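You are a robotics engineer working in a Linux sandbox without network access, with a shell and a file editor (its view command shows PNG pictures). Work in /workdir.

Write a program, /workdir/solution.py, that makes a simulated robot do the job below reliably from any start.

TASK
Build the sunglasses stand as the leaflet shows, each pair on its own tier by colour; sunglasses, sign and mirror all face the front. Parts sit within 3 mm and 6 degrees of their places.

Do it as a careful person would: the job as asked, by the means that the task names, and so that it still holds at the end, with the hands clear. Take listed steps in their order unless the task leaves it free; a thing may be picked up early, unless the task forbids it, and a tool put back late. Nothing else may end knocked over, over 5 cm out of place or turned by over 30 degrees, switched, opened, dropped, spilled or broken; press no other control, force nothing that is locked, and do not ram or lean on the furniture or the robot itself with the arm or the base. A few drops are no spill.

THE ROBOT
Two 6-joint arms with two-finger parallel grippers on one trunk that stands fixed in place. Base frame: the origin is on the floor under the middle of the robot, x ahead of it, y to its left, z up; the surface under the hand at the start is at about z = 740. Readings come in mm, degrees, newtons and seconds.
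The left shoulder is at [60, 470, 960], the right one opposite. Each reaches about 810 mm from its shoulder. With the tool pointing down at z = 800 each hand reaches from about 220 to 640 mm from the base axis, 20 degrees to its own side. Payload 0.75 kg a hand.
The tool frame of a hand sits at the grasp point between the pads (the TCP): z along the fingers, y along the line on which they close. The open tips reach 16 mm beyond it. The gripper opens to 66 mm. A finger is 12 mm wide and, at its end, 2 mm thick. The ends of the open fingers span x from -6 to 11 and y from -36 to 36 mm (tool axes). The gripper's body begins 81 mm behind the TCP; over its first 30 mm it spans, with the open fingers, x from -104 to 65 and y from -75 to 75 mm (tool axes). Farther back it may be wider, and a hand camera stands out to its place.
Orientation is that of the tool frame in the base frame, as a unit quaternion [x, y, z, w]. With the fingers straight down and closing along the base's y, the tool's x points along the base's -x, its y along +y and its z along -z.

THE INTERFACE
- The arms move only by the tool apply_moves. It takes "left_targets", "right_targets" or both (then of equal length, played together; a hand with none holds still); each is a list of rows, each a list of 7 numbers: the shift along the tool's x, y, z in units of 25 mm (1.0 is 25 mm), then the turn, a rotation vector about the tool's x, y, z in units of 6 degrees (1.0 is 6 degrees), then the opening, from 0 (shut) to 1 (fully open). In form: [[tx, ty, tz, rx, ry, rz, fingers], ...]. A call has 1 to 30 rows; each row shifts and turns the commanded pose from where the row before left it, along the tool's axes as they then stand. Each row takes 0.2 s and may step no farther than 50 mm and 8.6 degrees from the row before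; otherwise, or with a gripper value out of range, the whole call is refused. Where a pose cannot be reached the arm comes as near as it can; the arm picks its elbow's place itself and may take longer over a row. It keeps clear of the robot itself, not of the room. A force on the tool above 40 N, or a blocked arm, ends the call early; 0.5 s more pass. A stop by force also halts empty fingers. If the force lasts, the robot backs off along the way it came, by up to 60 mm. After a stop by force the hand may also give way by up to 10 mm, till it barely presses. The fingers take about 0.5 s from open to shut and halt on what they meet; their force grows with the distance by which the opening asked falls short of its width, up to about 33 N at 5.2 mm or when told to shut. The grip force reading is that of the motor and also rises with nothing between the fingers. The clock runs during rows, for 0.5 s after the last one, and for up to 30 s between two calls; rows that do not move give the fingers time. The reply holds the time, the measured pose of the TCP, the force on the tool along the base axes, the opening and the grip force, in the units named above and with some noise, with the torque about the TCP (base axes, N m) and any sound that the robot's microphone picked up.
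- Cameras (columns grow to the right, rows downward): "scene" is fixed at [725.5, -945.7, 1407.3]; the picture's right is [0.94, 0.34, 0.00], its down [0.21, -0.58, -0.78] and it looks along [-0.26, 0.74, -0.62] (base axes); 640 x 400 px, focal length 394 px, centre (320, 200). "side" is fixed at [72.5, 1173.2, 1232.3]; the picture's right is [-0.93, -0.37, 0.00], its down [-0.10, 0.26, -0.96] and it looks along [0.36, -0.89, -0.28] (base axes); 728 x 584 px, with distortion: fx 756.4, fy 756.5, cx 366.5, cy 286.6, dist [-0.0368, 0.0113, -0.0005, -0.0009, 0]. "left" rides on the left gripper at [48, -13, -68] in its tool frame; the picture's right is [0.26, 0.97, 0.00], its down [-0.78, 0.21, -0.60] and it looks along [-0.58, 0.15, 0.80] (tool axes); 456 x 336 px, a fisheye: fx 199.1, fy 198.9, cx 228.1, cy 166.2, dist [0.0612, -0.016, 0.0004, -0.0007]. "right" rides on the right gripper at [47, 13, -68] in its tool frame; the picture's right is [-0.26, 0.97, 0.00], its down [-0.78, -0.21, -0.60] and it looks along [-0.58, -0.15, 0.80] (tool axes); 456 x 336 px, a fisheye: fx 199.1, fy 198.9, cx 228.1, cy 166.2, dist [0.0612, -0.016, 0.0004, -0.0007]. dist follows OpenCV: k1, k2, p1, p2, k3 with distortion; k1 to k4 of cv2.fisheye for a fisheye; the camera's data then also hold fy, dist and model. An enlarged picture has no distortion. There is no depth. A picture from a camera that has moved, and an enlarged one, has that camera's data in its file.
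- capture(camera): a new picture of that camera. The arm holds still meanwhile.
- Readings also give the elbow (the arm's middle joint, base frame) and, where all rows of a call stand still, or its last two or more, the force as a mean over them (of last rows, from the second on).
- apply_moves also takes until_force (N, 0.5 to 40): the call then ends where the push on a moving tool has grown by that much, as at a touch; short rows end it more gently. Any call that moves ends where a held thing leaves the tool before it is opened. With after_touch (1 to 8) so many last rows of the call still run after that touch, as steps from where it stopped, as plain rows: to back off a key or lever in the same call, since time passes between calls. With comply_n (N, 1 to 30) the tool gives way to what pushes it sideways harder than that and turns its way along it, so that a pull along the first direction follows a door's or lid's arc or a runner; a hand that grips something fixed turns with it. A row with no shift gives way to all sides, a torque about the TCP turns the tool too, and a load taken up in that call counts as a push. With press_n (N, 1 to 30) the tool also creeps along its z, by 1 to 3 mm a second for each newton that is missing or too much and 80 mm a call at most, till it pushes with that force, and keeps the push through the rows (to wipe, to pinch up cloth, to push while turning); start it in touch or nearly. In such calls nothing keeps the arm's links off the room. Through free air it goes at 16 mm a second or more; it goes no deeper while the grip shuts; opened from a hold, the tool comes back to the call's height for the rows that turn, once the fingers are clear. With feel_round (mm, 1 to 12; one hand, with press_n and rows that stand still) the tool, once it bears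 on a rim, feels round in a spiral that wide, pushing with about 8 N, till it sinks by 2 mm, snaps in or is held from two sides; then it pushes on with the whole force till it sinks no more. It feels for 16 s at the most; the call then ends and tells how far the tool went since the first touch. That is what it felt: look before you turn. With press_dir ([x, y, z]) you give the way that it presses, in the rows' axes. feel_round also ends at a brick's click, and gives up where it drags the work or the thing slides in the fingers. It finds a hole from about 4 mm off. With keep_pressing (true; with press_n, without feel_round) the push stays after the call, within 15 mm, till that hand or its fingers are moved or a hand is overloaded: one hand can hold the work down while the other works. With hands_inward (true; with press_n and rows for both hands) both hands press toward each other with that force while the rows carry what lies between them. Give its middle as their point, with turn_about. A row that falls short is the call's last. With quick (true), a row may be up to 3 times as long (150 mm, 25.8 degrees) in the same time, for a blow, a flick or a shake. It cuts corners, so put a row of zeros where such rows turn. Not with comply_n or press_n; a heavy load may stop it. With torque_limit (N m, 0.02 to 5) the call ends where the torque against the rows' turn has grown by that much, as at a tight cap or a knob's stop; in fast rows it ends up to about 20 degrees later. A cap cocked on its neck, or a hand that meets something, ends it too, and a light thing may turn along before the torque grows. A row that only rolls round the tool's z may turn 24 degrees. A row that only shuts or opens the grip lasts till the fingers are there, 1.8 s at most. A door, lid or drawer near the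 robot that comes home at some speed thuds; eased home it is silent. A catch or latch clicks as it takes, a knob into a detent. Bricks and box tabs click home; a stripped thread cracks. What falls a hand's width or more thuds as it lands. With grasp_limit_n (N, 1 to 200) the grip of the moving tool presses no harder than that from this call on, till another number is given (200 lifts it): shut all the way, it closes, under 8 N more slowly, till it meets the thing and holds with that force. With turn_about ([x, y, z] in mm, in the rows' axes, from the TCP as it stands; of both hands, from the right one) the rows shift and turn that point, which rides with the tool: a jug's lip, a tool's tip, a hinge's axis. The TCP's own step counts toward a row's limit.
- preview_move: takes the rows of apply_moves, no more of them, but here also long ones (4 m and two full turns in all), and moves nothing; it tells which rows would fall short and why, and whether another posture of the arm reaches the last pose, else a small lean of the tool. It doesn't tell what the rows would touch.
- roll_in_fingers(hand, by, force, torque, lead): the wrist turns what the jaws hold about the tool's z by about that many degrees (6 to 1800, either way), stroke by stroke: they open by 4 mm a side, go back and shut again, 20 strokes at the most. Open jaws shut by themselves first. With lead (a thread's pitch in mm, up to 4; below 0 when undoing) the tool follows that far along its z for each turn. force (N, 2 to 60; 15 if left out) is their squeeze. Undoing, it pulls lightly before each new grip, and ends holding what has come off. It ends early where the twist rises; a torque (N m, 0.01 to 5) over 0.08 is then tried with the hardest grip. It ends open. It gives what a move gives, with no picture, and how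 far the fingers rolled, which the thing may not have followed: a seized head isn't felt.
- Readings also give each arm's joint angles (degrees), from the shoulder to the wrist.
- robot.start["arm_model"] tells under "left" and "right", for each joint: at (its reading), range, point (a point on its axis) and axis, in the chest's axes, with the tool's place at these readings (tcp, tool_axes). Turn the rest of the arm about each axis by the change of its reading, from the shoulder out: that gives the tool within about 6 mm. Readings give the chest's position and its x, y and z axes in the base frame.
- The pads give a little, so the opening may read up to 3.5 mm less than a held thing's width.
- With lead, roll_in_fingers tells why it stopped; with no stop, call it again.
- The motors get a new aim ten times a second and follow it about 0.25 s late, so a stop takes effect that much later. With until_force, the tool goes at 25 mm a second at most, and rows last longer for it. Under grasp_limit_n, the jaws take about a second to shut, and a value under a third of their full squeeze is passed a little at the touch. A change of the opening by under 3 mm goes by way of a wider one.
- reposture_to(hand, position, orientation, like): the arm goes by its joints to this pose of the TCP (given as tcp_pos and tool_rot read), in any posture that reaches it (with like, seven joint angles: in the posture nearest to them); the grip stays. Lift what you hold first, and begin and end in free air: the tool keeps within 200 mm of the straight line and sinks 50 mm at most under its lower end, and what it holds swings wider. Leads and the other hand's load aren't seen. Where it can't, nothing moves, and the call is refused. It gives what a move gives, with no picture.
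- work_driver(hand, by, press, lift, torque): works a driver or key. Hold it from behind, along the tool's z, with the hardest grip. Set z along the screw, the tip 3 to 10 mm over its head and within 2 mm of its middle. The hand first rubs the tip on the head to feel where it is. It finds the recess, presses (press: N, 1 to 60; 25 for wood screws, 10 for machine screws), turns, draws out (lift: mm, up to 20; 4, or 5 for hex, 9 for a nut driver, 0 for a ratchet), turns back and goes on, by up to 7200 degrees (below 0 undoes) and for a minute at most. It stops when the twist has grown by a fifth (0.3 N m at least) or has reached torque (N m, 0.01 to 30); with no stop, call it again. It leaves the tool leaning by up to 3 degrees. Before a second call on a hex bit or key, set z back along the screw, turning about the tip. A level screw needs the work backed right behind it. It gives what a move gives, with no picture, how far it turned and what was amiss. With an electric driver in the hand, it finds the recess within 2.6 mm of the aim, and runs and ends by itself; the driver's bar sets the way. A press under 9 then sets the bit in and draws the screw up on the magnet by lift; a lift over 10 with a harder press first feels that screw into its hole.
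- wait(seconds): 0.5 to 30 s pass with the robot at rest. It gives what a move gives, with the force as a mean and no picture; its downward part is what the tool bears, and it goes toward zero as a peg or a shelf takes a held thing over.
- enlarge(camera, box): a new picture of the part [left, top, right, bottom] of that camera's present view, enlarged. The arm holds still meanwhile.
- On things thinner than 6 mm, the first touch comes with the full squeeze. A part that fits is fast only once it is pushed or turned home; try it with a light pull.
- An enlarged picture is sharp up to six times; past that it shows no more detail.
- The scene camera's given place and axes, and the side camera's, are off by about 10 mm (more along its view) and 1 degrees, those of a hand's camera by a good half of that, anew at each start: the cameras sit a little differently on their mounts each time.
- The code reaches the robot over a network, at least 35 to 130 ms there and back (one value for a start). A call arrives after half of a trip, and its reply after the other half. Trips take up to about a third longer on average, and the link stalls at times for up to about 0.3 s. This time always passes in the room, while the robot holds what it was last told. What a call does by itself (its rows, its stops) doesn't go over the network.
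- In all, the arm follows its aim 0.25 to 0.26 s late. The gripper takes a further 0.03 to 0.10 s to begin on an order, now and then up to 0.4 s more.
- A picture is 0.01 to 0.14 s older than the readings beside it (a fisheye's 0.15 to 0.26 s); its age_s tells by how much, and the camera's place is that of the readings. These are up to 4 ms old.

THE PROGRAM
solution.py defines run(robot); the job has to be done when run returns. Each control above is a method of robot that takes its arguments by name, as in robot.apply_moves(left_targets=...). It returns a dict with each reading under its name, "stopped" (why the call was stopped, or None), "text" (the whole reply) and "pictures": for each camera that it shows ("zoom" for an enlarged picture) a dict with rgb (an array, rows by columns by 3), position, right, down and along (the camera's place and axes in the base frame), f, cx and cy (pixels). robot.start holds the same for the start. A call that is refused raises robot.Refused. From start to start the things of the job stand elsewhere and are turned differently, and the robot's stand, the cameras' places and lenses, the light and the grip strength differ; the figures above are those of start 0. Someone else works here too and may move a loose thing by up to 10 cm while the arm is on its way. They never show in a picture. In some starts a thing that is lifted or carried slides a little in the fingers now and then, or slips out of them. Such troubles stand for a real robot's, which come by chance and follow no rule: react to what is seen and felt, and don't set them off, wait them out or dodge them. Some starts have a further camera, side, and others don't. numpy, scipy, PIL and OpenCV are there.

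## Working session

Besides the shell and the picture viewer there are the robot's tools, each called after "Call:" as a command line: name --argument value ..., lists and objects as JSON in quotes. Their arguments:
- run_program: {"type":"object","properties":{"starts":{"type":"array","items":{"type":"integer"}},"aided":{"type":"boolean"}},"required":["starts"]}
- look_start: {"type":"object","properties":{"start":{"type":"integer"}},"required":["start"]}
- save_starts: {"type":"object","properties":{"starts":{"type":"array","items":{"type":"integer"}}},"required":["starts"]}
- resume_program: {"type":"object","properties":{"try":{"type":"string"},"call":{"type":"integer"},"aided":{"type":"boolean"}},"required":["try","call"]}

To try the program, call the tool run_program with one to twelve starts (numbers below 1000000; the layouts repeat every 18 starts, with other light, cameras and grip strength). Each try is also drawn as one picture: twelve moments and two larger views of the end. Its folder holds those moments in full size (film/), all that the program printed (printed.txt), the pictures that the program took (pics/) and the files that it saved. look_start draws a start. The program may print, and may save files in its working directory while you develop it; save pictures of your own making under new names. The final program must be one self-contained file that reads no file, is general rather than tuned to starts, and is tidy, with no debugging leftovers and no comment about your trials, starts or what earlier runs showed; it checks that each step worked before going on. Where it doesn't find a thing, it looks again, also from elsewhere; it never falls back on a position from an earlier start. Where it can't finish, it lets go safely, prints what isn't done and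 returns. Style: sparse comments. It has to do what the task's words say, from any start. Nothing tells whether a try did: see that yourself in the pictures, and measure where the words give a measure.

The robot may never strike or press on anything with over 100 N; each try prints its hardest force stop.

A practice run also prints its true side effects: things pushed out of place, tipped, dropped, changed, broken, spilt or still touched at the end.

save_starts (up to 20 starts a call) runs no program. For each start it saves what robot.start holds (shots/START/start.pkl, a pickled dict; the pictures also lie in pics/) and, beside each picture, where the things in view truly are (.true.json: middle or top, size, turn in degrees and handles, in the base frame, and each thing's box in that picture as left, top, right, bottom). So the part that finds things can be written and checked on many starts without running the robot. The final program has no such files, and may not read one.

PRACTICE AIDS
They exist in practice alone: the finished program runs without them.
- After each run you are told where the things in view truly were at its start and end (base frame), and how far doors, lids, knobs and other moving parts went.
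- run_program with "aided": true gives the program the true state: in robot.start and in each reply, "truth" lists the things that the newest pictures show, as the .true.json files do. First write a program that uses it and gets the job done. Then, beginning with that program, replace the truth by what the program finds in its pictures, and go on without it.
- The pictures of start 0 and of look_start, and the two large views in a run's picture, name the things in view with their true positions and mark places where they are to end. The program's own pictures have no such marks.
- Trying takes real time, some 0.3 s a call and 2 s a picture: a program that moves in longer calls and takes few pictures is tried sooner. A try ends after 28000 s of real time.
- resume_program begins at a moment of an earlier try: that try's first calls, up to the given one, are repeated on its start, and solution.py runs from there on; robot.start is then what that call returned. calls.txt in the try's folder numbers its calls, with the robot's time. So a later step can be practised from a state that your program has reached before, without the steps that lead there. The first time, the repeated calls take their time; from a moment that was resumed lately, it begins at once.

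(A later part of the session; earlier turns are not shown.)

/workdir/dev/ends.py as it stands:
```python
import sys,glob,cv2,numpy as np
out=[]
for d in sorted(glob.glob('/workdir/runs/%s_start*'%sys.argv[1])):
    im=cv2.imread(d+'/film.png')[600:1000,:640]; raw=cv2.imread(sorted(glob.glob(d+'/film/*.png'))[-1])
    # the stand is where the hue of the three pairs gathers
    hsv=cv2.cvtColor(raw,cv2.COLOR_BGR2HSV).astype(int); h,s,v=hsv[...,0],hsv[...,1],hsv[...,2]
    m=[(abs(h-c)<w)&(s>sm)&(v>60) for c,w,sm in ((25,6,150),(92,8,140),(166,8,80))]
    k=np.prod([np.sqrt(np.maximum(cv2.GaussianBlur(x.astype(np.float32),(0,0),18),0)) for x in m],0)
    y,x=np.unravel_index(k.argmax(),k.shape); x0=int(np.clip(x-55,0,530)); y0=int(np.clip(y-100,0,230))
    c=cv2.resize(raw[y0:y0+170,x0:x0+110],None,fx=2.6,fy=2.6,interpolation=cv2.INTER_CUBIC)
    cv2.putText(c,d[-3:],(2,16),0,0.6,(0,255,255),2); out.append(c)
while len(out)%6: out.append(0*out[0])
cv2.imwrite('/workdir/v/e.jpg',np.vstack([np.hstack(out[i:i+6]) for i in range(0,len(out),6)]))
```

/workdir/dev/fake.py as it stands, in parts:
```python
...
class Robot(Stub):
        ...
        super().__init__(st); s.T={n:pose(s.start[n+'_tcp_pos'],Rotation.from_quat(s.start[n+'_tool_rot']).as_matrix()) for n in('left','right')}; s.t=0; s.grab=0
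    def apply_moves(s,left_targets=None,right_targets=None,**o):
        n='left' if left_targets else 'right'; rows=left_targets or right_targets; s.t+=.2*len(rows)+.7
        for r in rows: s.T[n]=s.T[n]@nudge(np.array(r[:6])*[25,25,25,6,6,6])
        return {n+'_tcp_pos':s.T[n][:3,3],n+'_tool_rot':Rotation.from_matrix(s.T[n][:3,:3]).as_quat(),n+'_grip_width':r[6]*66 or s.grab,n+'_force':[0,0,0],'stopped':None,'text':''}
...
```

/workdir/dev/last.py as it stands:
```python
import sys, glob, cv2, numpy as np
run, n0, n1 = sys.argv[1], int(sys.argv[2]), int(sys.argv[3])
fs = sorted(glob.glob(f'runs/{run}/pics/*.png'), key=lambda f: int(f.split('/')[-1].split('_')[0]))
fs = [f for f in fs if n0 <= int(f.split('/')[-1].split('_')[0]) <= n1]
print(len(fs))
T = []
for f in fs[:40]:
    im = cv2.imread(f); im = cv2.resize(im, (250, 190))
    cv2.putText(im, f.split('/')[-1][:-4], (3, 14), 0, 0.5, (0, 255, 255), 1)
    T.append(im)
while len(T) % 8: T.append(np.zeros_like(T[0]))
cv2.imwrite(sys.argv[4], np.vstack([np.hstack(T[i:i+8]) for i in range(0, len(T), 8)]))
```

View /workdir/v/a.jpg

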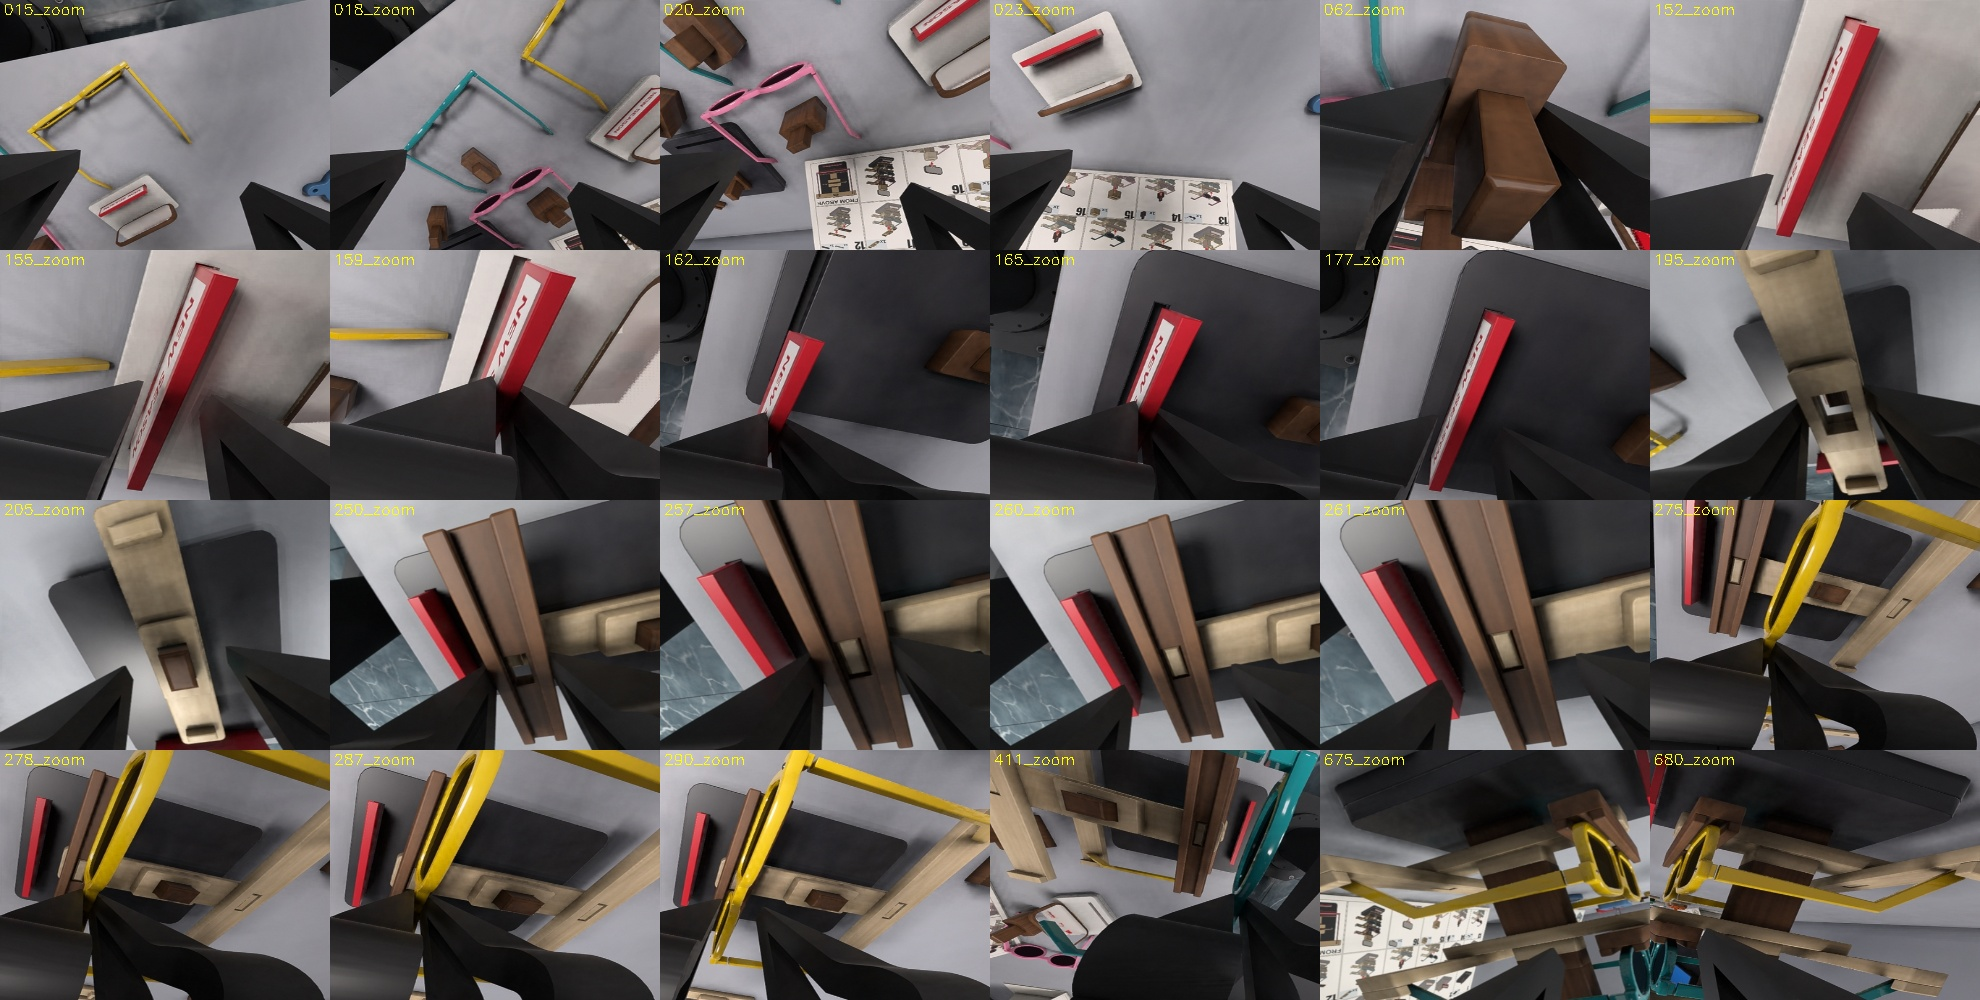

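View /workdir/v/b.jpg

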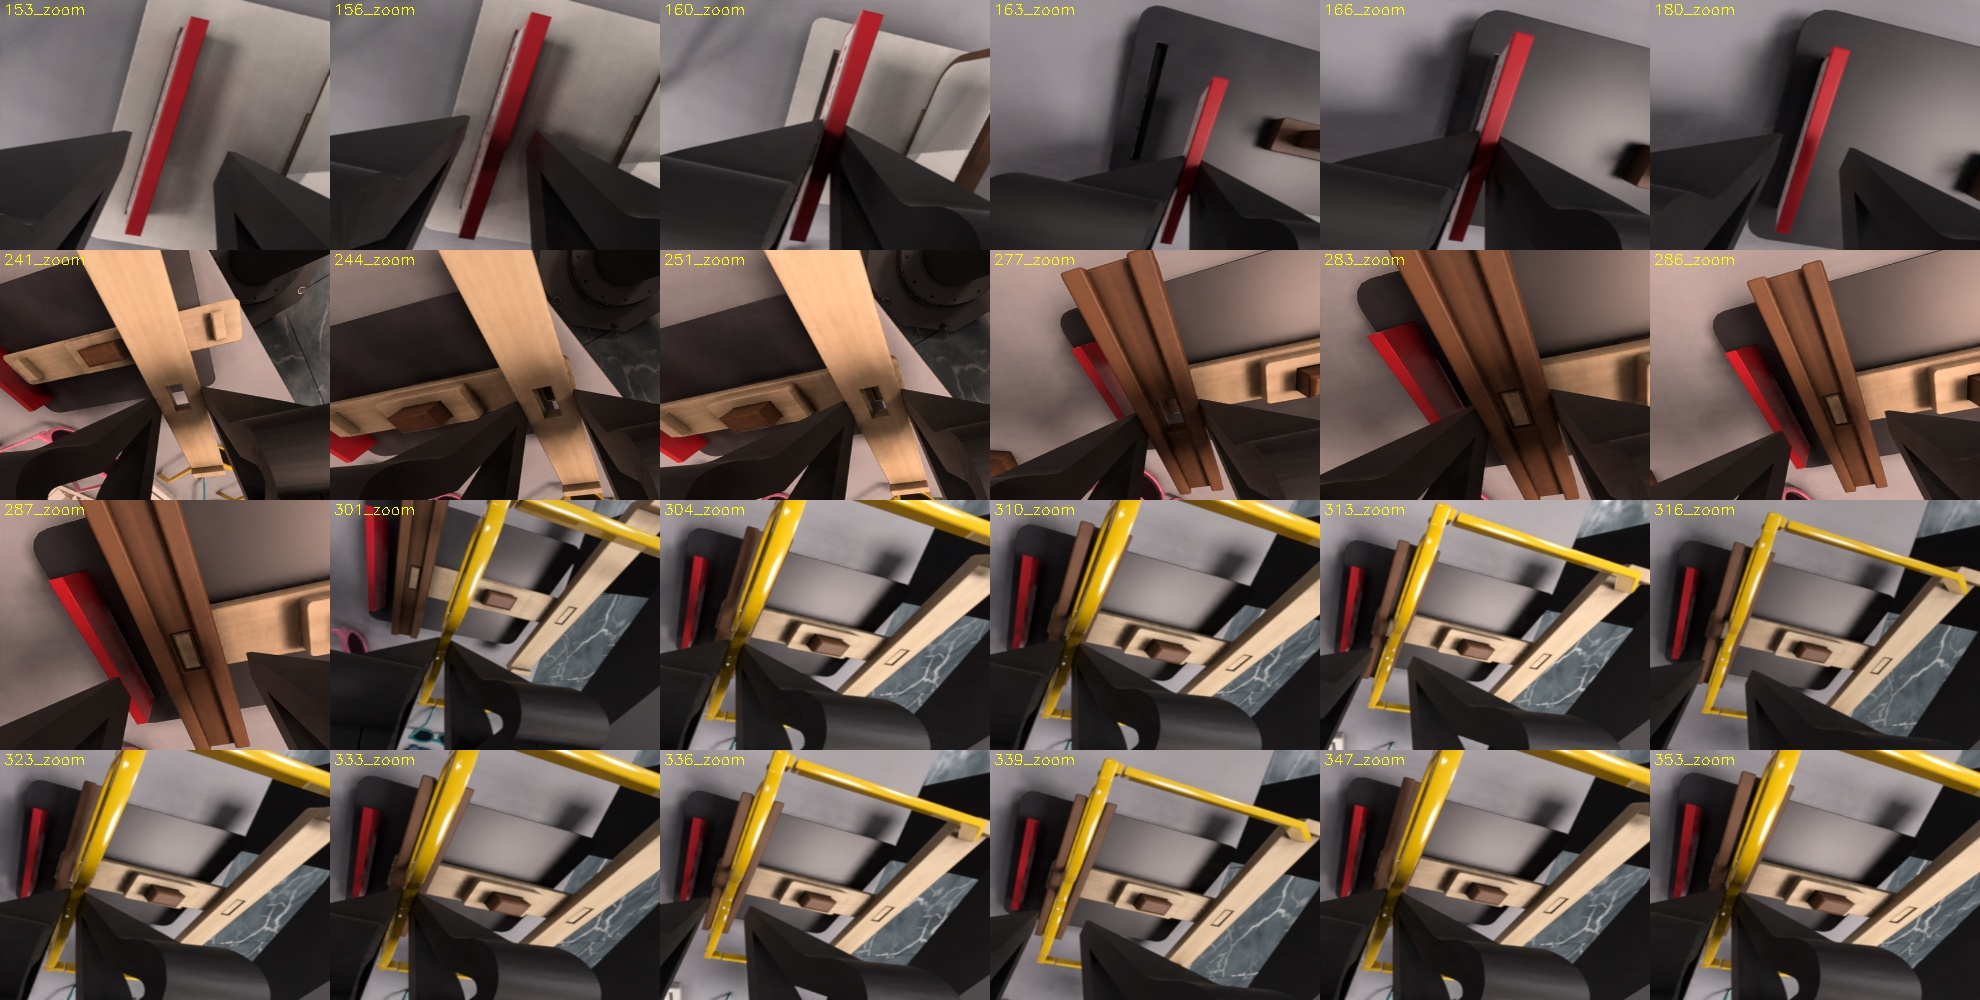

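Call:
run_program --starts '[295,296,297,298,299,300,301,302,303,304,305,306]'

```text
start 295: the program ran to its end; ended at 1186 s after 742 calls; force stops 0; side effects: none; picture: runs/049_start295/film.png
truly, at the start (base frame, mm): stand plinth middle [631.0, -99.0, 777.0], turned 0.0 degrees; tier beam middle [372.0, -220.0, 752.0], turned 117.0 degrees; grooved bar middle [505.0, -247.0, 747.0], turned -95.0 degrees; temple bar middle [474.0, -511.0, 748.0], turned -86.0 degrees; show sunglasses middle [316.0, 268.0, 762.0], turned -91.0 degrees; stand post middle [386.0, -18.0, 786.0], turned -110.0 degrees; tier beam middle [373.0, -322.0, 752.0], turned -91.0 degrees; grooved bar middle [680.0, -246.0, 747.0], turned 167.0 degrees; temple bar middle [545.0, -482.0, 748.0], turned -84.0 degrees; show sunglasses middle [290.0, 37.0, 761.0], turned -95.0 degrees; stand post middle [315.0, -115.0, 786.0], turned -159.0 degrees; tier beam middle [371.0, -382.0, 752.0], turned -100.0 degrees; grooved bar middle [732.0, -401.0, 747.0], turned 123.0 degrees; temple bar middle [593.0, -470.0, 748.0], turned -90.0 degrees; show sunglasses middle [441.0, 94.0, 763.0], turned -78.0 degrees; stand post middle [518.0, -110.0, 786.0], turned -57.0 degrees
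truly, at the end (base frame, mm): stand plinth middle [502.0, -176.0, 777.0], turned 0.0 degrees; tier beam middle [503.0, -149.0, 866.0], turned 0.0 degrees; grooved bar middle [504.0, -215.0, 795.0], turned 180.0 degrees; temple bar middle [501.0, -85.0, 796.0], turned -179.0 degrees; show sunglasses middle [503.0, -214.0, 820.0], turned 0.0 degrees; stand post middle [503.0, -149.0, 924.0], turned 180.0 degrees; tier beam middle [503.0, -150.0, 788.0], turned 1.0 degrees; grooved bar middle [503.0, -214.0, 873.0], turned 180.0 degrees; temple bar middle [504.0, -83.0, 952.0], turned -180.0 degrees; show sunglasses middle [503.0, -213.0, 897.0], turned -1.0 degrees; stand post middle [503.0, -149.0, 846.0], turned 180.0 degrees; tier beam middle [503.0, -149.0, 944.0], turned 180.0 degrees; grooved bar middle [503.0, -214.0, 951.0], turned 0.0 degrees; temple bar middle [503.0, -84.0, 874.0], turned 1.0 degrees; show sunglasses middle [502.0, -214.0, 977.0], turned 0.0 degrees; stand post middle [503.0, -149.0, 1002.0], turned 180.0 degrees
Setback: the beam has slid in the fingers
Setback: the grooved bar is not where it was

start 296: the program ran to its end; ended at 977 s after 605 calls; force stops 0; side effects: none; picture: runs/049_start296/film.png
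truly, at the start (base frame, mm): stand plinth middle [494.0, -95.0, 777.0], turned -176.0 degrees; tier beam middle [362.0, -255.0, 752.0], turned -90.0 degrees; grooved bar middle [319.0, -543.0, 747.0], turned 175.0 degrees; temple bar middle [453.0, -523.0, 748.0], turned 86.0 degrees; show sunglasses middle [334.0, 280.0, 762.0], turned -87.0 degrees; stand post middle [525.0, 82.0, 786.0], turned 18.0 degrees; tier beam middle [343.0, -309.0, 752.0], turned 92.0 degrees; grooved bar middle [339.0, -169.0, 747.0], turned -8.0 degrees; temple bar middle [551.0, -475.0, 748.0], turned -120.0 degrees; show sunglasses middle [290.0, 56.0, 761.0], turned -80.0 degrees; stand post middle [356.0, 51.0, 786.0], turned -37.0 degrees; tier beam middle [367.0, -373.0, 752.0], turned -84.0 degrees; grooved bar middle [648.0, -117.0, 747.0], turned 142.0 degrees; temple bar middle [719.0, -310.0, 748.0], turned 79.0 degrees; show sunglasses middle [482.0, 100.0, 763.0], turned -86.0 degrees; stand post middle [315.0, -448.0, 786.0], turned -160.0 degrees
truly, at the end (base frame, mm): stand plinth middle [326.0, -109.0, 777.0], turned -178.0 degrees; tier beam middle [327.0, -134.0, 944.0], turned -177.0 degrees; grooved bar middle [324.0, -69.0, 873.0], turned 3.0 degrees; temple bar middle [330.0, -199.0, 874.0], turned -177.0 degrees; show sunglasses middle [325.0, -71.0, 820.0], turned -178.0 degrees; stand post middle [327.0, -134.0, 1002.0], turned 2.0 degrees; tier beam middle [327.0, -134.0, 866.0], turned -177.0 degrees; grooved bar middle [325.0, -70.0, 795.0], turned 3.0 degrees; temple bar middle [329.0, -200.0, 796.0], turned 2.0 degrees; show sunglasses middle [324.0, -70.0, 897.0], turned -178.0 degrees; stand post middle [327.0, -134.0, 924.0], turned 3.0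 degrees; tier beam middle [327.0, -135.0, 788.0], turned 2.0 degrees; grooved bar middle [325.0, -68.0, 951.0], turned 2.0 degrees; temple bar middle [331.0, -198.0, 952.0], turned 1.0 degrees; show sunglasses middle [325.0, -69.0, 977.0], turned -178.0 degrees; stand post middle [327.0, -134.0, 846.0], turned -177.0 degrees
Setback: the temple bar has slid in the fingers

start 297: the program ran to its end; ended at 1078 s after 665 calls; force stops 0; side effects: none; picture: runs/049_start297/film.png
truly, at the start (base frame, mm): stand plinth middle [577.0, 121.0, 777.0], turned -5.0 degrees; tier beam middle [353.0, -58.0, 752.0], turned -92.0 degrees; grooved bar middle [432.0, 80.0, 747.0], turned 1.0 degrees; temple bar middle [433.0, -279.0, 748.0], turned 123.0 degrees; show sunglasses middle [298.0, 454.0, 762.0], turned -87.0 degrees; stand post middle [404.0, 168.0, 786.0], turned -15.0 degrees; tier beam middle [366.0, -119.0, 752.0], turned -93.0 degrees; grooved bar middle [535.0, -68.0, 747.0], turned -57.0 degrees; temple bar middle [538.0, -395.0, 748.0], turned -2.0 degrees; show sunglasses middle [289.0, 288.0, 761.0], turned -101.0 degrees; stand post middle [607.0, 331.0, 786.0], turned 134.0 degrees; tier beam middle [362.0, -171.0, 752.0], turned -90.0 degrees; grooved bar middle [619.0, -71.0, 747.0], turned 90.0 degrees; temple bar middle [698.0, -133.0, 748.0], turned -114.0 degrees; show sunglasses middle [444.0, 289.0, 763.0], turned -89.0 degrees; stand post middle [318.0, 22.0, 786.0], turned -161.0 degrees
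truly, at the end (base frame, mm): stand plinth middle [577.0, 121.0, 777.0], turned -5.0 degrees; tier beam middle [580.0, 147.0, 788.0], turned -5.0 degrees; grooved bar middle [574.0, 83.0, 795.0], turned 175.0 degrees; temple bar middle [585.0, 212.0, 796.0], turned -4.0 degrees; show sunglasses middle [575.0, 84.0, 820.0], turned -5.0 degrees; stand post middle [579.0, 147.0, 846.0], turned 176.0 degrees; tier beam middle [579.0, 147.0, 866.0], turned -3.0 degrees; grooved bar middle [575.0, 82.0, 873.0], turned -5.0 degrees; temple bar middle [583.0, 212.0, 874.0], turned -3.0 degrees; show sunglasses middle [575.0, 82.0, 897.0], turned -5.0 degrees; stand post middle [580.0, 147.0, 924.0], turned 176.0 degrees; tier beam middle [580.0, 147.0, 944.0], turned -3.0 degrees; grooved bar middle [576.0, 82.0, 951.0], turned 177.0 degrees; temple bar middle [584.0, 211.0, 952.0], turned -3.0 degrees; show sunglasses middle [577.0, 82.0, 977.0], turned -3.0 degrees; stand post middle [580.0, 146.0, 1002.0], turned -4.0 degrees

start 298: the program ran to its end; ended at 1142 s after 709 calls; force stops 0; side effects: none; picture: runs/049_start298/film.png
truly, at the start (base frame, mm): stand plinth middle [446.0, -86.0, 777.0], turned 87.0 degrees; tier beam middle [323.0, -506.0, 752.0], turned 133.0 degrees; grooved bar middle [617.0, 12.0, 747.0], turned -88.0 degrees; temple bar middle [449.0, -490.0, 748.0], turned -79.0 degrees; show sunglasses middle [459.0, 312.0, 762.0], turned -119.0 degrees; stand post middle [519.0, 113.0, 786.0], turned 148.0 degrees; tier beam middle [354.0, -302.0, 752.0], turned -93.0 degrees; grooved bar middle [378.0, -216.0, 747.0], turned -151.0 degrees; temple bar middle [522.0, -429.0, 748.0], turned -99.0 degrees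; show sunglasses middle [307.0, 134.0, 761.0], turned -98.0 degrees; stand post middle [609.0, -155.0, 786.0], turned 87.0 degrees; tier beam middle [344.0, -360.0, 752.0], turned -82.0 degrees; grooved bar middle [535.0, -242.0, 747.0], turned 57.0 degrees; temple bar middle [733.0, -437.0, 748.0], turned 72.0 degrees; show sunglasses middle [446.0, 115.0, 763.0], turned -98.0 degrees; stand post middle [300.0, -138.0, 786.0], turned -74.0 degrees
truly, at the end (base frame, mm): stand plinth middle [357.0, 103.0, 777.0], turned 84.0 degrees; tier beam middle [332.0, 107.0, 944.0], turned 83.0 degrees; grooved bar middle [396.0, 99.0, 951.0], turned 84.0 degrees; temple bar middle [267.0, 113.0, 796.0], turned -95.0 degrees; show sunglasses middle [395.0, 100.0, 820.0], turned 85.0 degrees; stand post middle [331.0, 106.0, 846.0], turned 84.0 degrees; tier beam middle [331.0, 106.0, 788.0], turned 84.0 degrees; grooved bar middle [396.0, 99.0, 795.0], turned 84.0 degrees; temple bar middle [267.0, 113.0, 874.0], turned -96.0 degrees; show sunglasses middle [395.0, 99.0, 897.0], turned 85.0 degrees; stand post middle [331.0, 106.0, 1002.0], turned 84.0 degrees; tier beam middle [331.0, 106.0, 866.0], turned 84.0 degrees; grooved bar middle [395.0, 98.0, 873.0], turned 84.0 degrees; temple bar middle [267.0, 114.0, 952.0], turned 84.0 degrees; show sunglasses middle [396.0, 100.0, 977.0], turned 84.0 degrees; stand post middle [332.0, 106.0, 924.0], turned -96.0 degrees
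Setback: the beam has gone

start 299: the program ran to its end; ended at 1243 s after 770 calls; force stops 0; side effects: none; picture: runs/049_start299/film.png
truly, at the start (base frame, mm): stand plinth middle [499.0, 5.0, 777.0], turned -5.0 degrees; tier beam middle [347.0, -132.0, 752.0], turned 95.0 degrees; grooved bar middle [507.0, -197.0, 747.0], turned -83.0 degrees; temple bar middle [666.0, -130.0, 748.0], turned 54.0 degrees; show sunglasses middle [358.0, 385.0, 762.0], turned -103.0 degrees; stand post middle [352.0, 82.0, 786.0], turned 33.0 degrees; tier beam middle [371.0, -212.0, 752.0], turned -90.0 degrees; grooved bar middle [740.0, -292.0, 747.0], turned -159.0 degrees; temple bar middle [533.0, -406.0, 748.0], turned -98.0 degrees; show sunglasses middle [344.0, 205.0, 761.0], turned -109.0 degrees; stand post middle [382.0, 14.0, 786.0], turned -33.0 degrees; tier beam middle [357.0, -265.0, 752.0], turned -92.0 degrees; grooved bar middle [329.0, -371.0, 747.0], turned 29.0 degrees; temple bar middle [750.0, -377.0, 748.0], turned -3.0 degrees; show sunglasses middle [499.0, 196.0, 763.0], turned -90.0 degrees; stand post middle [284.0, 45.0, 786.0], turned -11.0 degrees
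truly, at the end (base frame, mm): stand plinth middle [332.0, 32.0, 777.0], turned -6.0 degrees; tier beam middle [336.0, 57.0, 788.0], turned -6.0 degrees; grooved bar middle [329.0, -7.0, 795.0], turned 174.0 degrees; temple bar middle [341.0, 122.0, 874.0], turned -5.0 degrees; show sunglasses middle [329.0, -7.0, 820.0], turned -6.0 degrees; stand post middle [335.0, 57.0, 1002.0], turned 175.0 degrees; tier beam middle [336.0, 57.0, 866.0], turned 175.0 degrees; grooved bar middle [330.0, -8.0, 951.0], turned -6.0 degrees; temple bar middle [343.0, 122.0, 796.0], turned -5.0 degrees; show sunglasses middle [330.0, -7.0, 897.0], turned -6.0 degrees; stand post middle [336.0, 57.0, 924.0], turned -4.0 degrees; tier beam middle [336.0, 57.0, 944.0], turned 176.0 degrees; grooved bar middle [330.0, -7.0, 873.0], turned -6.0 degrees; temple bar middle [341.0, 122.0, 952.0], turned 176.0 degrees; show sunglasses middle [331.0, -6.0, 977.0], turned -6.0 degrees; stand post middle [336.0, 57.0, 846.0], turned -6.0 degrees
Setback: the grooved bar has gone
Setback: the grooved bar does not go in from this grip

start 300: the program ran to its end; ended at 1044 s after 630 calls; force stops 0; side effects: none; picture: runs/049_start300/film.png
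truly, at the start (base frame, mm): stand plinth middle [438.0, 26.0, 777.0], turned 86.0 degrees; tier beam middle [400.0, -105.0, 752.0], turned -109.0 degrees; grooved bar middle [557.0, -194.0, 747.0], turned 118.0 degrees; temple bar middle [485.0, -370.0, 748.0], turned -90.0 degrees; show sunglasses middle [299.0, 370.0, 762.0], turned -118.0 degrees; stand post middle [393.0, 344.0, 786.0], turned 103.0 degrees; tier beam middle [364.0, -203.0, 752.0], turned -80.0 degrees; grooved bar middle [689.0, -271.0, 747.0], turned -149.0 degrees; temple bar middle [549.0, -370.0, 748.0], turned -88.0 degrees; show sunglasses middle [303.0, 149.0, 761.0], turned -83.0 degrees; stand post middle [578.0, -76.0, 786.0], turned -132.0 degrees; tier beam middle [343.0, -377.0, 752.0], turned 168.0 degrees; grooved bar middle [600.0, 65.0, 747.0], turned 46.0 degrees; temple bar middle [657.0, -406.0, 748.0], turned -45.0 degrees; show sunglasses middle [449.0, 186.0, 763.0], turned -90.0 degrees; stand post middle [281.0, -66.0, 786.0], turned 25.0 degrees
truly, at the end (base frame, mm): stand plinth middle [355.0, 59.0, 777.0], turned 88.0 degrees; tier beam middle [329.0, 60.0, 788.0], turned -92.0 degrees; grooved bar middle [394.0, 57.0, 795.0], turned 88.0 degrees; temple bar middle [264.0, 61.0, 874.0], turned -92.0 degrees; show sunglasses middle [394.0, 57.0, 820.0], turned 88.0 degrees; stand post middle [330.0, 60.0, 846.0], turned -92.0 degrees; tier beam middle [329.0, 60.0, 866.0], turned 89.0 degrees; grooved bar middle [394.0, 59.0, 873.0], turned -91.0 degrees; temple bar middle [265.0, 62.0, 796.0], turned 89.0 degrees; show sunglasses middle [394.0, 58.0, 897.0], turned 89.0 degrees; stand post middle [330.0, 60.0, 1002.0], turned -91.0 degrees; tier beam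 middle [330.0, 60.0, 944.0], turned 88.0 degrees; grooved bar middle [394.0, 57.0, 951.0], turned 88.0 degrees; temple bar middle [265.0, 62.0, 952.0], turned 88.0 degrees; show sunglasses middle [394.0, 57.0, 977.0], turned 89.0 degrees; stand post middle [330.0, 60.0, 924.0], turned -91.0 degrees
Setback: the grooved bar is not where it was

start 301: the program ran to its end; ended at 1037 s after 642 calls; force stops 0; side effects: none; picture: runs/049_start301/film.png
truly, at the start (base frame, mm): stand plinth middle [494.0, -28.0, 777.0], turned -2.0 degrees; tier beam middle [362.0, -163.0, 752.0], turned -86.0 degrees; grooved bar middle [688.0, -167.0, 747.0], turned -4.0 degrees; temple bar middle [468.0, -372.0, 748.0], turned -81.0 degrees; show sunglasses middle [359.0, 379.0, 762.0], turned -94.0 degrees; stand post middle [348.0, 187.0, 786.0], turned -98.0 degrees; tier beam middle [358.0, -234.0, 752.0], turned -86.0 degrees; grooved bar middle [412.0, -381.0, 747.0], turned -86.0 degrees; temple bar middle [543.0, -406.0, 748.0], turned -89.0 degrees; show sunglasses middle [281.0, 193.0, 761.0], turned -102.0 degrees; stand post middle [637.0, -60.0, 786.0], turned 47.0 degrees; tier beam middle [324.0, -364.0, 752.0], turned 151.0 degrees; grooved bar middle [518.0, -211.0, 747.0], turned -97.0 degrees; temple bar middle [709.0, -346.0, 748.0], turned 177.0 degrees; show sunglasses middle [460.0, 150.0, 763.0], turned -81.0 degrees; stand post middle [337.0, 1.0, 786.0], turned 174.0 degrees
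truly, at the end (base frame, mm): stand plinth middle [384.0, -36.0, 777.0], turned -2.0 degrees; tier beam middle [385.0, -10.0, 944.0], turned 178.0 degrees; grooved bar middle [383.0, -74.0, 951.0], turned -2.0 degrees; temple bar middle [387.0, 55.0, 874.0], turned 179.0 degrees; show sunglasses middle [384.0, -73.0, 820.0], turned -1.0 degrees; stand post middle [385.0, -10.0, 924.0], turned -2.0 degrees; tier beam middle [385.0, -10.0, 866.0], turned -1.0 degrees; grooved bar middle [383.0, -75.0, 873.0], turned 178.0 degrees; temple bar middle [386.0, 55.0, 796.0], turned 179.0 degrees; show sunglasses middle [383.0, -74.0, 897.0], turned -2.0 degrees; stand post middle [385.0, -10.0, 1002.0], turned -2.0 degrees; tier beam middle [385.0, -10.0, 788.0], turned 179.0 degrees; grooved bar middle [383.0, -74.0, 795.0], turned 179.0 degrees; temple bar middle [387.0, 55.0, 952.0], turned 178.0 degrees; show sunglasses middle [382.0, -74.0, 977.0], turned -2.0 degrees; stand post middle [385.0, -10.0, 846.0], turned -1.0 degrees
Setback: the right arm was stopped on its way

start 302: the program ran to its end; ended at 1237 s after 731 calls; force stops 0; side effects: cs mirror on the floor; picture: runs/049_start302/film.png
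truly, at the start (base frame, mm): stand plinth middle [432.0, -35.0, 777.0], turned -100.0 degrees; tier beam middle [346.0, -163.0, 752.0], turned -89.0 degrees; grooved bar middle [608.0, -142.0, 747.0], turned 155.0 degrees; temple bar middle [490.0, -351.0, 748.0], turned -96.0 degrees; show sunglasses middle [323.0, 400.0, 762.0], turned -104.0 degrees; stand post middle [289.0, 28.0, 786.0], turned 11.0 degrees; tier beam middle [388.0, -223.0, 752.0], turned -88.0 degrees; grooved bar middle [660.0, -223.0, 747.0], turned 178.0 degrees; temple bar middle [544.0, -389.0, 748.0], turned -93.0 degrees; show sunglasses middle [291.0, 219.0, 761.0], turned -115.0 degrees; stand post middle [397.0, 157.0, 786.0], turned -44.0 degrees; tier beam middle [321.0, -335.0, 752.0], turned -25.0 degrees; grooved bar middle [722.0, -434.0, 747.0], turned -105.0 degrees; temple bar middle [613.0, -386.0, 748.0], turned -99.0 degrees; show sunglasses middle [499.0, 191.0, 763.0], turned -114.0 degrees; stand post middle [602.0, -53.0, 786.0], turned -6.0 degrees
truly, at the end (base frame, mm): stand plinth middle [432.0, -35.0, 777.0], turned -100.0 degrees; tier beam middle [458.0, -40.0, 788.0], turned -101.0 degrees; grooved bar middle [394.0, -27.0, 795.0], turned -101.0 degrees; temple bar middle [523.0, -50.0, 952.0], turned -99.0 degrees; show sunglasses middle [395.0, -27.0, 820.0], turned -101.0 degrees; stand post middle [458.0, -39.0, 924.0], turned -100.0 degrees; tier beam middle [459.0, -40.0, 944.0], turned 80.0 degrees; grooved bar middle [395.0, -28.0, 873.0], turned -99.0 degrees; temple bar middle [521.0, -52.0, 796.0], turned -101.0 degrees; show sunglasses middle [395.0, -29.0, 897.0], turned -100.0 degrees; stand post middle [458.0, -39.0, 1002.0], turned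 80.0 degrees; tier beam middle [458.0, -40.0, 866.0], turned 80.0 degrees; grooved bar middle [395.0, -29.0, 951.0], turned -98.0 degrees; temple bar middle [522.0, -51.0, 874.0], turned -100.0 degrees; show sunglasses middle [394.0, -30.0, 977.0], turned -96.0 degrees; stand post middle [458.0, -40.0, 846.0], turned -100.0 degrees
Setback: the mirror has slid in the fingers
Setback: the left arm was stopped on its way
Not done: not found: mirror. Still to fit: mirror.

start 303: the program ran to its end; ended at 1011 s after 623 calls; force stops 0; side effects: none; picture: runs/049_start303/film.png
truly, at the start (base frame, mm): stand plinth middle [611.0, -65.0, 777.0], turned -93.0 degrees; tier beam middle [372.0, -266.0, 752.0], turned -93.0 degrees; grooved bar middle [425.0, -529.0, 747.0], turned 103.0 degrees; temple bar middle [607.0, -468.0, 748.0], turned -81.0 degrees; show sunglasses middle [302.0, 249.0, 762.0], turned -66.0 degrees; stand post middle [423.0, 63.0, 786.0], turned 99.0 degrees; tier beam middle [359.0, -171.0, 752.0], turned 65.0 degrees; grooved bar middle [707.0, -465.0, 747.0], turned -126.0 degrees; temple bar middle [677.0, -318.0, 748.0], turned 1.0 degrees; show sunglasses middle [332.0, 66.0, 761.0], turned -75.0 degrees; stand post middle [478.0, -54.0, 786.0], turned -124.0 degrees; tier beam middle [398.0, -317.0, 752.0], turned -90.0 degrees; grooved bar middle [690.0, -220.0, 747.0], turned 32.0 degrees; temple bar middle [522.0, -339.0, 748.0], turned -88.0 degrees; show sunglasses middle [488.0, 62.0, 763.0], turned -84.0 degrees; stand post middle [543.0, 95.0, 786.0], turned -166.0 degrees
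truly, at the end (base frame, mm): stand plinth middle [355.0, 19.0, 777.0], turned -93.0 degrees; tier beam middle [382.0, 18.0, 944.0], turned -93.0 degrees; grooved bar middle [316.0, 22.0, 795.0], turned -93.0 degrees; temple bar middle [445.0, 13.0, 874.0], turned -94.0 degrees; show sunglasses middle [316.0, 22.0, 820.0], turned -93.0 degrees; stand post middle [381.0, 18.0, 924.0], turned -93.0 degrees; tier beam middle [381.0, 17.0, 788.0], turned -94.0 degrees; grooved bar middle [317.0, 22.0, 951.0], turned -93.0 degrees; temple bar middle [446.0, 14.0, 952.0], turned 87.0 degrees; show sunglasses middle [317.0, 21.0, 897.0], turned -93.0 degrees; stand post middle [381.0, 17.0, 846.0], turned -93.0 degrees; tier beam middle [381.0, 17.0, 866.0], turned -94.0 degrees; grooved bar middle [316.0, 21.0, 873.0], turned 87.0 degrees; temple bar middle [446.0, 12.0, 796.0], turned -94.0 degrees; show sunglasses middle [317.0, 22.0, 977.0], turned -93.0 degrees; stand post middle [381.0, 18.0, 1002.0], turned -93.0 degrees
Setback: the plinth is not where it was
Setback: the right arm was stopped
Setback: the right arm was stopped

start 304: the program ran to its end; ended at 1158 s after 706 calls; force stops 0; side effects: none; picture: runs/049_start304/film.png
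truly, at the start (base frame, mm): stand plinth middle [522.0, -60.0, 777.0], turned 6.0 degrees; tier beam middle [403.0, -201.0, 752.0], turned -79.0 degrees; grooved bar middle [536.0, -265.0, 747.0], turned -92.0 degrees; temple bar middle [503.0, -469.0, 748.0], turned -96.0 degrees; show sunglasses middle [350.0, 336.0, 762.0], turned -89.0 degrees; stand post middle [471.0, 125.0, 786.0], turned 88.0 degrees; tier beam middle [416.0, -272.0, 752.0], turned -90.0 degrees; grooved bar middle [659.0, -118.0, 747.0], turned 45.0 degrees; temple bar middle [591.0, -487.0, 748.0], turned 78.0 degrees; show sunglasses middle [344.0, 86.0, 761.0], turned -66.0 degrees; stand post middle [592.0, -247.0, 786.0], turned -75.0 degrees; tier beam middle [416.0, -348.0, 752.0], turned -90.0 degrees; grooved bar middle [696.0, -281.0, 747.0], turned 134.0 degrees; temple bar middle [750.0, -461.0, 748.0], turned -135.0 degrees; show sunglasses middle [535.0, 155.0, 763.0], turned -106.0 degrees; stand post middle [389.0, -57.0, 786.0], turned -131.0 degrees
truly, at the end (base frame, mm): stand plinth middle [356.0, -17.0, 777.0], turned 5.0 degrees; tier beam middle [354.0, 9.0, 788.0], turned -175.0 degrees; grooved bar middle [360.0, -55.0, 795.0], turned -175.0 degrees; temple bar middle [349.0, 74.0, 796.0], turned -175.0 degrees; show sunglasses middle [360.0, -55.0, 820.0], turned 5.0 degrees; stand post middle [354.0, 9.0, 846.0], turned 6.0 degrees; tier beam middle [354.0, 9.0, 866.0], turned 6.0 degrees; grooved bar middle [362.0, -55.0, 873.0], turned 5.0 degrees; temple bar middle [347.0, 73.0, 874.0], turned 6.0 degrees; show sunglasses middle [362.0, -55.0, 897.0], turned 5.0 degrees; stand post middle [354.0, 9.0, 1002.0], turned 5.0 degrees; tier beam middle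 [354.0, 9.0, 944.0], turned -175.0 degrees; grooved bar middle [360.0, -55.0, 951.0], turned -175.0 degrees; temple bar middle [348.0, 74.0, 952.0], turned -174.0 degrees; show sunglasses middle [361.0, -55.0, 977.0], turned 5.0 degrees; stand post middle [354.0, 9.0, 924.0], turned 5.0 degrees

start 305: the program ran to its end; ended at 994 s after 644 calls; force stops 0; side effects: none; picture: runs/049_start305/film.png
truly, at the start (base frame, mm): stand plinth middle [435.0, -120.0, 777.0], turned -89.0 degrees; tier beam middle [339.0, -250.0, 752.0], turned 69.0 degrees; grooved bar middle [587.0, -379.0, 747.0], turned -8.0 degrees; temple bar middle [612.0, -534.0, 748.0], turned -76.0 degrees; show sunglasses middle [350.0, 282.0, 762.0], turned -128.0 degrees; stand post middle [463.0, -272.0, 786.0], turned -157.0 degrees; tier beam middle [322.0, -379.0, 752.0], turned 59.0 degrees; grooved bar middle [625.0, -72.0, 747.0], turned 108.0 degrees; temple bar middle [689.0, -247.0, 748.0], turned 106.0 degrees; show sunglasses middle [304.0, 90.0, 761.0], turned -92.0 degrees; stand post middle [407.0, -14.0, 786.0], turned 93.0 degrees; tier beam middle [412.0, -543.0, 752.0], turned -14.0 degrees; grooved bar middle [585.0, -259.0, 747.0], turned -58.0 degrees; temple bar middle [506.0, -525.0, 748.0], turned 87.0 degrees; show sunglasses middle [500.0, 53.0, 763.0], turned -64.0 degrees; stand post middle [376.0, 57.0, 786.0], turned -95.0 degrees
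truly, at the end (base frame, mm): stand plinth middle [346.0, -98.0, 777.0], turned -89.0 degrees; tier beam middle [372.0, -98.0, 788.0], turned -89.0 degrees; grooved bar middle [308.0, -97.0, 873.0], turned -90.0 degrees; temple bar middle [437.0, -98.0, 796.0], turned 90.0 degrees; show sunglasses middle [308.0, -99.0, 820.0], turned -89.0 degrees; stand post middle [372.0, -98.0, 924.0], turned -90.0 degrees; tier beam middle [372.0, -97.0, 944.0], turned -90.0 degrees; grooved bar middle [307.0, -97.0, 951.0], turned -90.0 degrees; temple bar middle [437.0, -98.0, 952.0], turned 89.0 degrees; show sunglasses middle [309.0, -97.0, 897.0], turned -90.0 degrees; stand post middle [372.0, -98.0, 846.0], turned -90.0 degrees; tier beam middle [372.0, -98.0, 866.0], turned 89.0 degrees; grooved bar middle [307.0, -99.0, 795.0], turned 90.0 degrees; temple bar middle [437.0, -99.0, 874.0], turned -91.0 degrees; show sunglasses middle [308.0, -98.0, 977.0], turned -90.0 degrees; stand post middle [372.0, -97.0, 1002.0], turned -90.0 degrees
Setback: the beam is not where it was

start 306: the program ran to its end; ended at 1062 s after 664 calls; force stops 0; side effects: none; picture: runs/049_start306/film.png
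truly, at the start (base frame, mm): stand plinth middle [432.0, -114.0, 777.0], turned 70.0 degrees; tier beam middle [685.0, -315.0, 752.0], turned -149.0 degrees; grooved bar middle [727.0, -490.0, 747.0], turned -98.0 degrees; temple bar middle [511.0, -484.0, 748.0], turned -90.0 degrees; show sunglasses middle [337.0, 263.0, 762.0], turned -73.0 degrees; stand post middle [311.0, -253.0, 786.0], turned 85.0 degrees; tier beam middle [334.0, -310.0, 752.0], turned -89.0 degrees; grooved bar middle [480.0, -278.0, 747.0], turned 46.0 degrees; temple bar middle [555.0, -509.0, 748.0], turned 90.0 degrees; show sunglasses middle [348.0, 71.0, 761.0], turned -99.0 degrees; stand post middle [287.0, -41.0, 786.0], turned -117.0 degrees; tier beam middle [299.0, -452.0, 752.0], turned 156.0 degrees; grooved bar middle [678.0, -131.0, 747.0], turned 77.0 degrees; temple bar middle [623.0, -507.0, 748.0], turned -94.0 degrees; show sunglasses middle [490.0, 115.0, 763.0], turned -97.0 degrees; stand post middle [586.0, -17.0, 786.0], turned 136.0 degrees
truly, at the end (base frame, mm): stand plinth middle [343.0, 14.0, 777.0], turned 68.0 degrees; tier beam middle [319.0, 24.0, 944.0], turned -111.0 degrees; grooved bar middle [379.0, 0.0, 951.0], turned -111.0 degrees; temple bar middle [258.0, 47.0, 952.0], turned -110.0 degrees; show sunglasses middle [379.0, 1.0, 820.0], turned 69.0 degrees; stand post middle [319.0, 24.0, 846.0], turned -111.0 degrees; tier beam middle [319.0, 24.0, 866.0], turned 69.0 degrees; grooved bar middle [379.0, 0.0, 795.0], turned -112.0 degrees; temple bar middle [258.0, 47.0, 874.0], turned -111.0 degrees; show sunglasses middle [381.0, 1.0, 897.0], turned 69.0 degrees; stand post middle [319.0, 23.0, 924.0], turned -111.0 degrees; tier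 beam middle [319.0, 23.0, 788.0], turned 69.0 degrees; grooved bar middle [379.0, 1.0, 873.0], turned 68.0 degrees; temple bar middle [258.0, 47.0, 796.0], turned 69.0 degrees; show sunglasses middle [379.0, 0.0, 977.0], turned 69.0 degrees; stand post middle [319.0, 23.0, 1002.0], turned 69.0 degrees
```

```bash
cd /workdir; python dev/ends.py 049; ls runs/049_start302/pics | grep png | tail -50 | tr '\n' ' '; python dev/last.py 049_start302 640 800 v/a.jpg; tail -110 runs/049_start302/calls.txt | tr '\n' ';' | sed 's/apply_moves/m/g'
```

```text
661_zoom.png 663_zoom.png 666_zoom.png 668_zoom.png 670_zoom.png 673_zoom.png 676_zoom.png 679_zoom.png 681_zoom.png 684_zoom.png 687_zoom.png 691_zoom.png 693_zoom.png 696_zoom.png 698_zoom.png 700_zoom.png 702_zoom.png 704_zoom.png 706_zoom.png 709_zoom.png 711_zoom.png 713_zoom.png 716_zoom.png 719_zoom.png 723_zoom.png 725_zoom.png 728_zoom.png 731_zoom.png 734_zoom.png 736_zoom.png 739_zoom.png 741_zoom.png 743_zoom.png 745_zoom.png 747_zoom.png 749_zoom.png 752_zoom.png 754_zoom.png 757_zoom.png 760_zoom.png 763_zoom.png 766_zoom.png 768_zoom.png 771_zoom.png 774_zoom.png 777_zoom.png 779_zoom.png 782_zoom.png 784_zoom.png 786_zoom.png 58
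622 1032.9 s enlarge;623 1036.5 s m;624 1038.4 s m;625 1038.5 s enlarge;626 1040.5 s m;627 1040.6 s enlarge;628 1043.1 s m;629 1045.0 s m;630 1045.1 s enlarge;631 1047.1 s m;632 1049.7 s m;633 1049.8 s enlarge;634 1052.8 s m;635 1055.0 s m;636 1055.1 s enlarge;637 1057.0 s m;638 1057.1 s enlarge;639 1059.9 s m;640 1061.3 s m;641 1061.4 s enlarge;642 1063.4 s m;643 1063.5 s enlarge;644 1065.7 s m;645 1065.8 s enlarge;646 1069.4 s m;647 1069.5 s enlarge;648 1073.6 s m;649 1073.7 s enlarge;650 1077.5 s m;651 1077.6 s enlarge;652 1082.1 s m;653 1085.7 s m;654 1085.8 s enlarge;655 1088.6 s m;656 1088.7 s enlarge;657 1092.2 s m;658 1092.3 s enlarge;659 1095.1 s m;660 1098.0 s m;661 1098.1 s enlarge;662 1101.3 s m;663 1104.1 s m;664 1104.3 s enlarge;665 1107.3 s m;666 1109.3 s m;667 1109.5 s enlarge;668 1111.7 s m;669 1111.9 s enlarge;670 1114.8 s m;671 1117.1 s m;672 1117.2 s enlarge;673 1119.6 s m;674 1122.4 s m;675 1122.6 s enlarge;676 1125.5 s m;677 1128.0 s m;678 1128.1 s enlarge;679 1130.1 s m;680 1130.2 s enlarge;681 1132.8 s m;682 1134.5 s m;683 1134.6 s enlarge;684 1137.3 s m;685 1137.4 s enlarge;686 1140.2 s m;687 1140.3 s enlarge;688 1145.3 s m;689 1145.5 s enlarge;690 1148.2 s m;691 1148.3 s enlarge;692 1151.8 s m;693 1151.9 s enlarge;694 1155.9 s m;695 1160.0 s m;696 1160.1 s enlarge;697 1166.3 s m;698 1166.5 s enlarge;699 1173.1 s m;700 1173.2 s enlarge;701 1176.2 s m;702 1179.7 s m;703 1179.8 s enlarge;704 1183.5 s m;705 1186.6 s m;706 1186.7 s enlarge;707 1190.1 s m;708 1194.0 s m;709 1194.1 s enlarge;710 1198.5 s m;711 1198.6 s enlarge;712 1201.2 s m;713 1204.6 s m;714 1204.8 s enlarge;715 1208.4 s m;716 1211.4 s m;717 1211.6 s enlarge;718 1214.7 s m;719 1216.8 s m;720 1216.9 s enlarge;721 1219.1 s m;722 1219.2 s enlarge;723 1222.6 s m;724 1225.4 s m;725 1225.5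 s enlarge;726 1230.2 s m;727 1230.3 s enlarge;728 1233.0 s m;729 1233.2 s enlarge;730 1235.9 s m;731 1236.9 s m;
```

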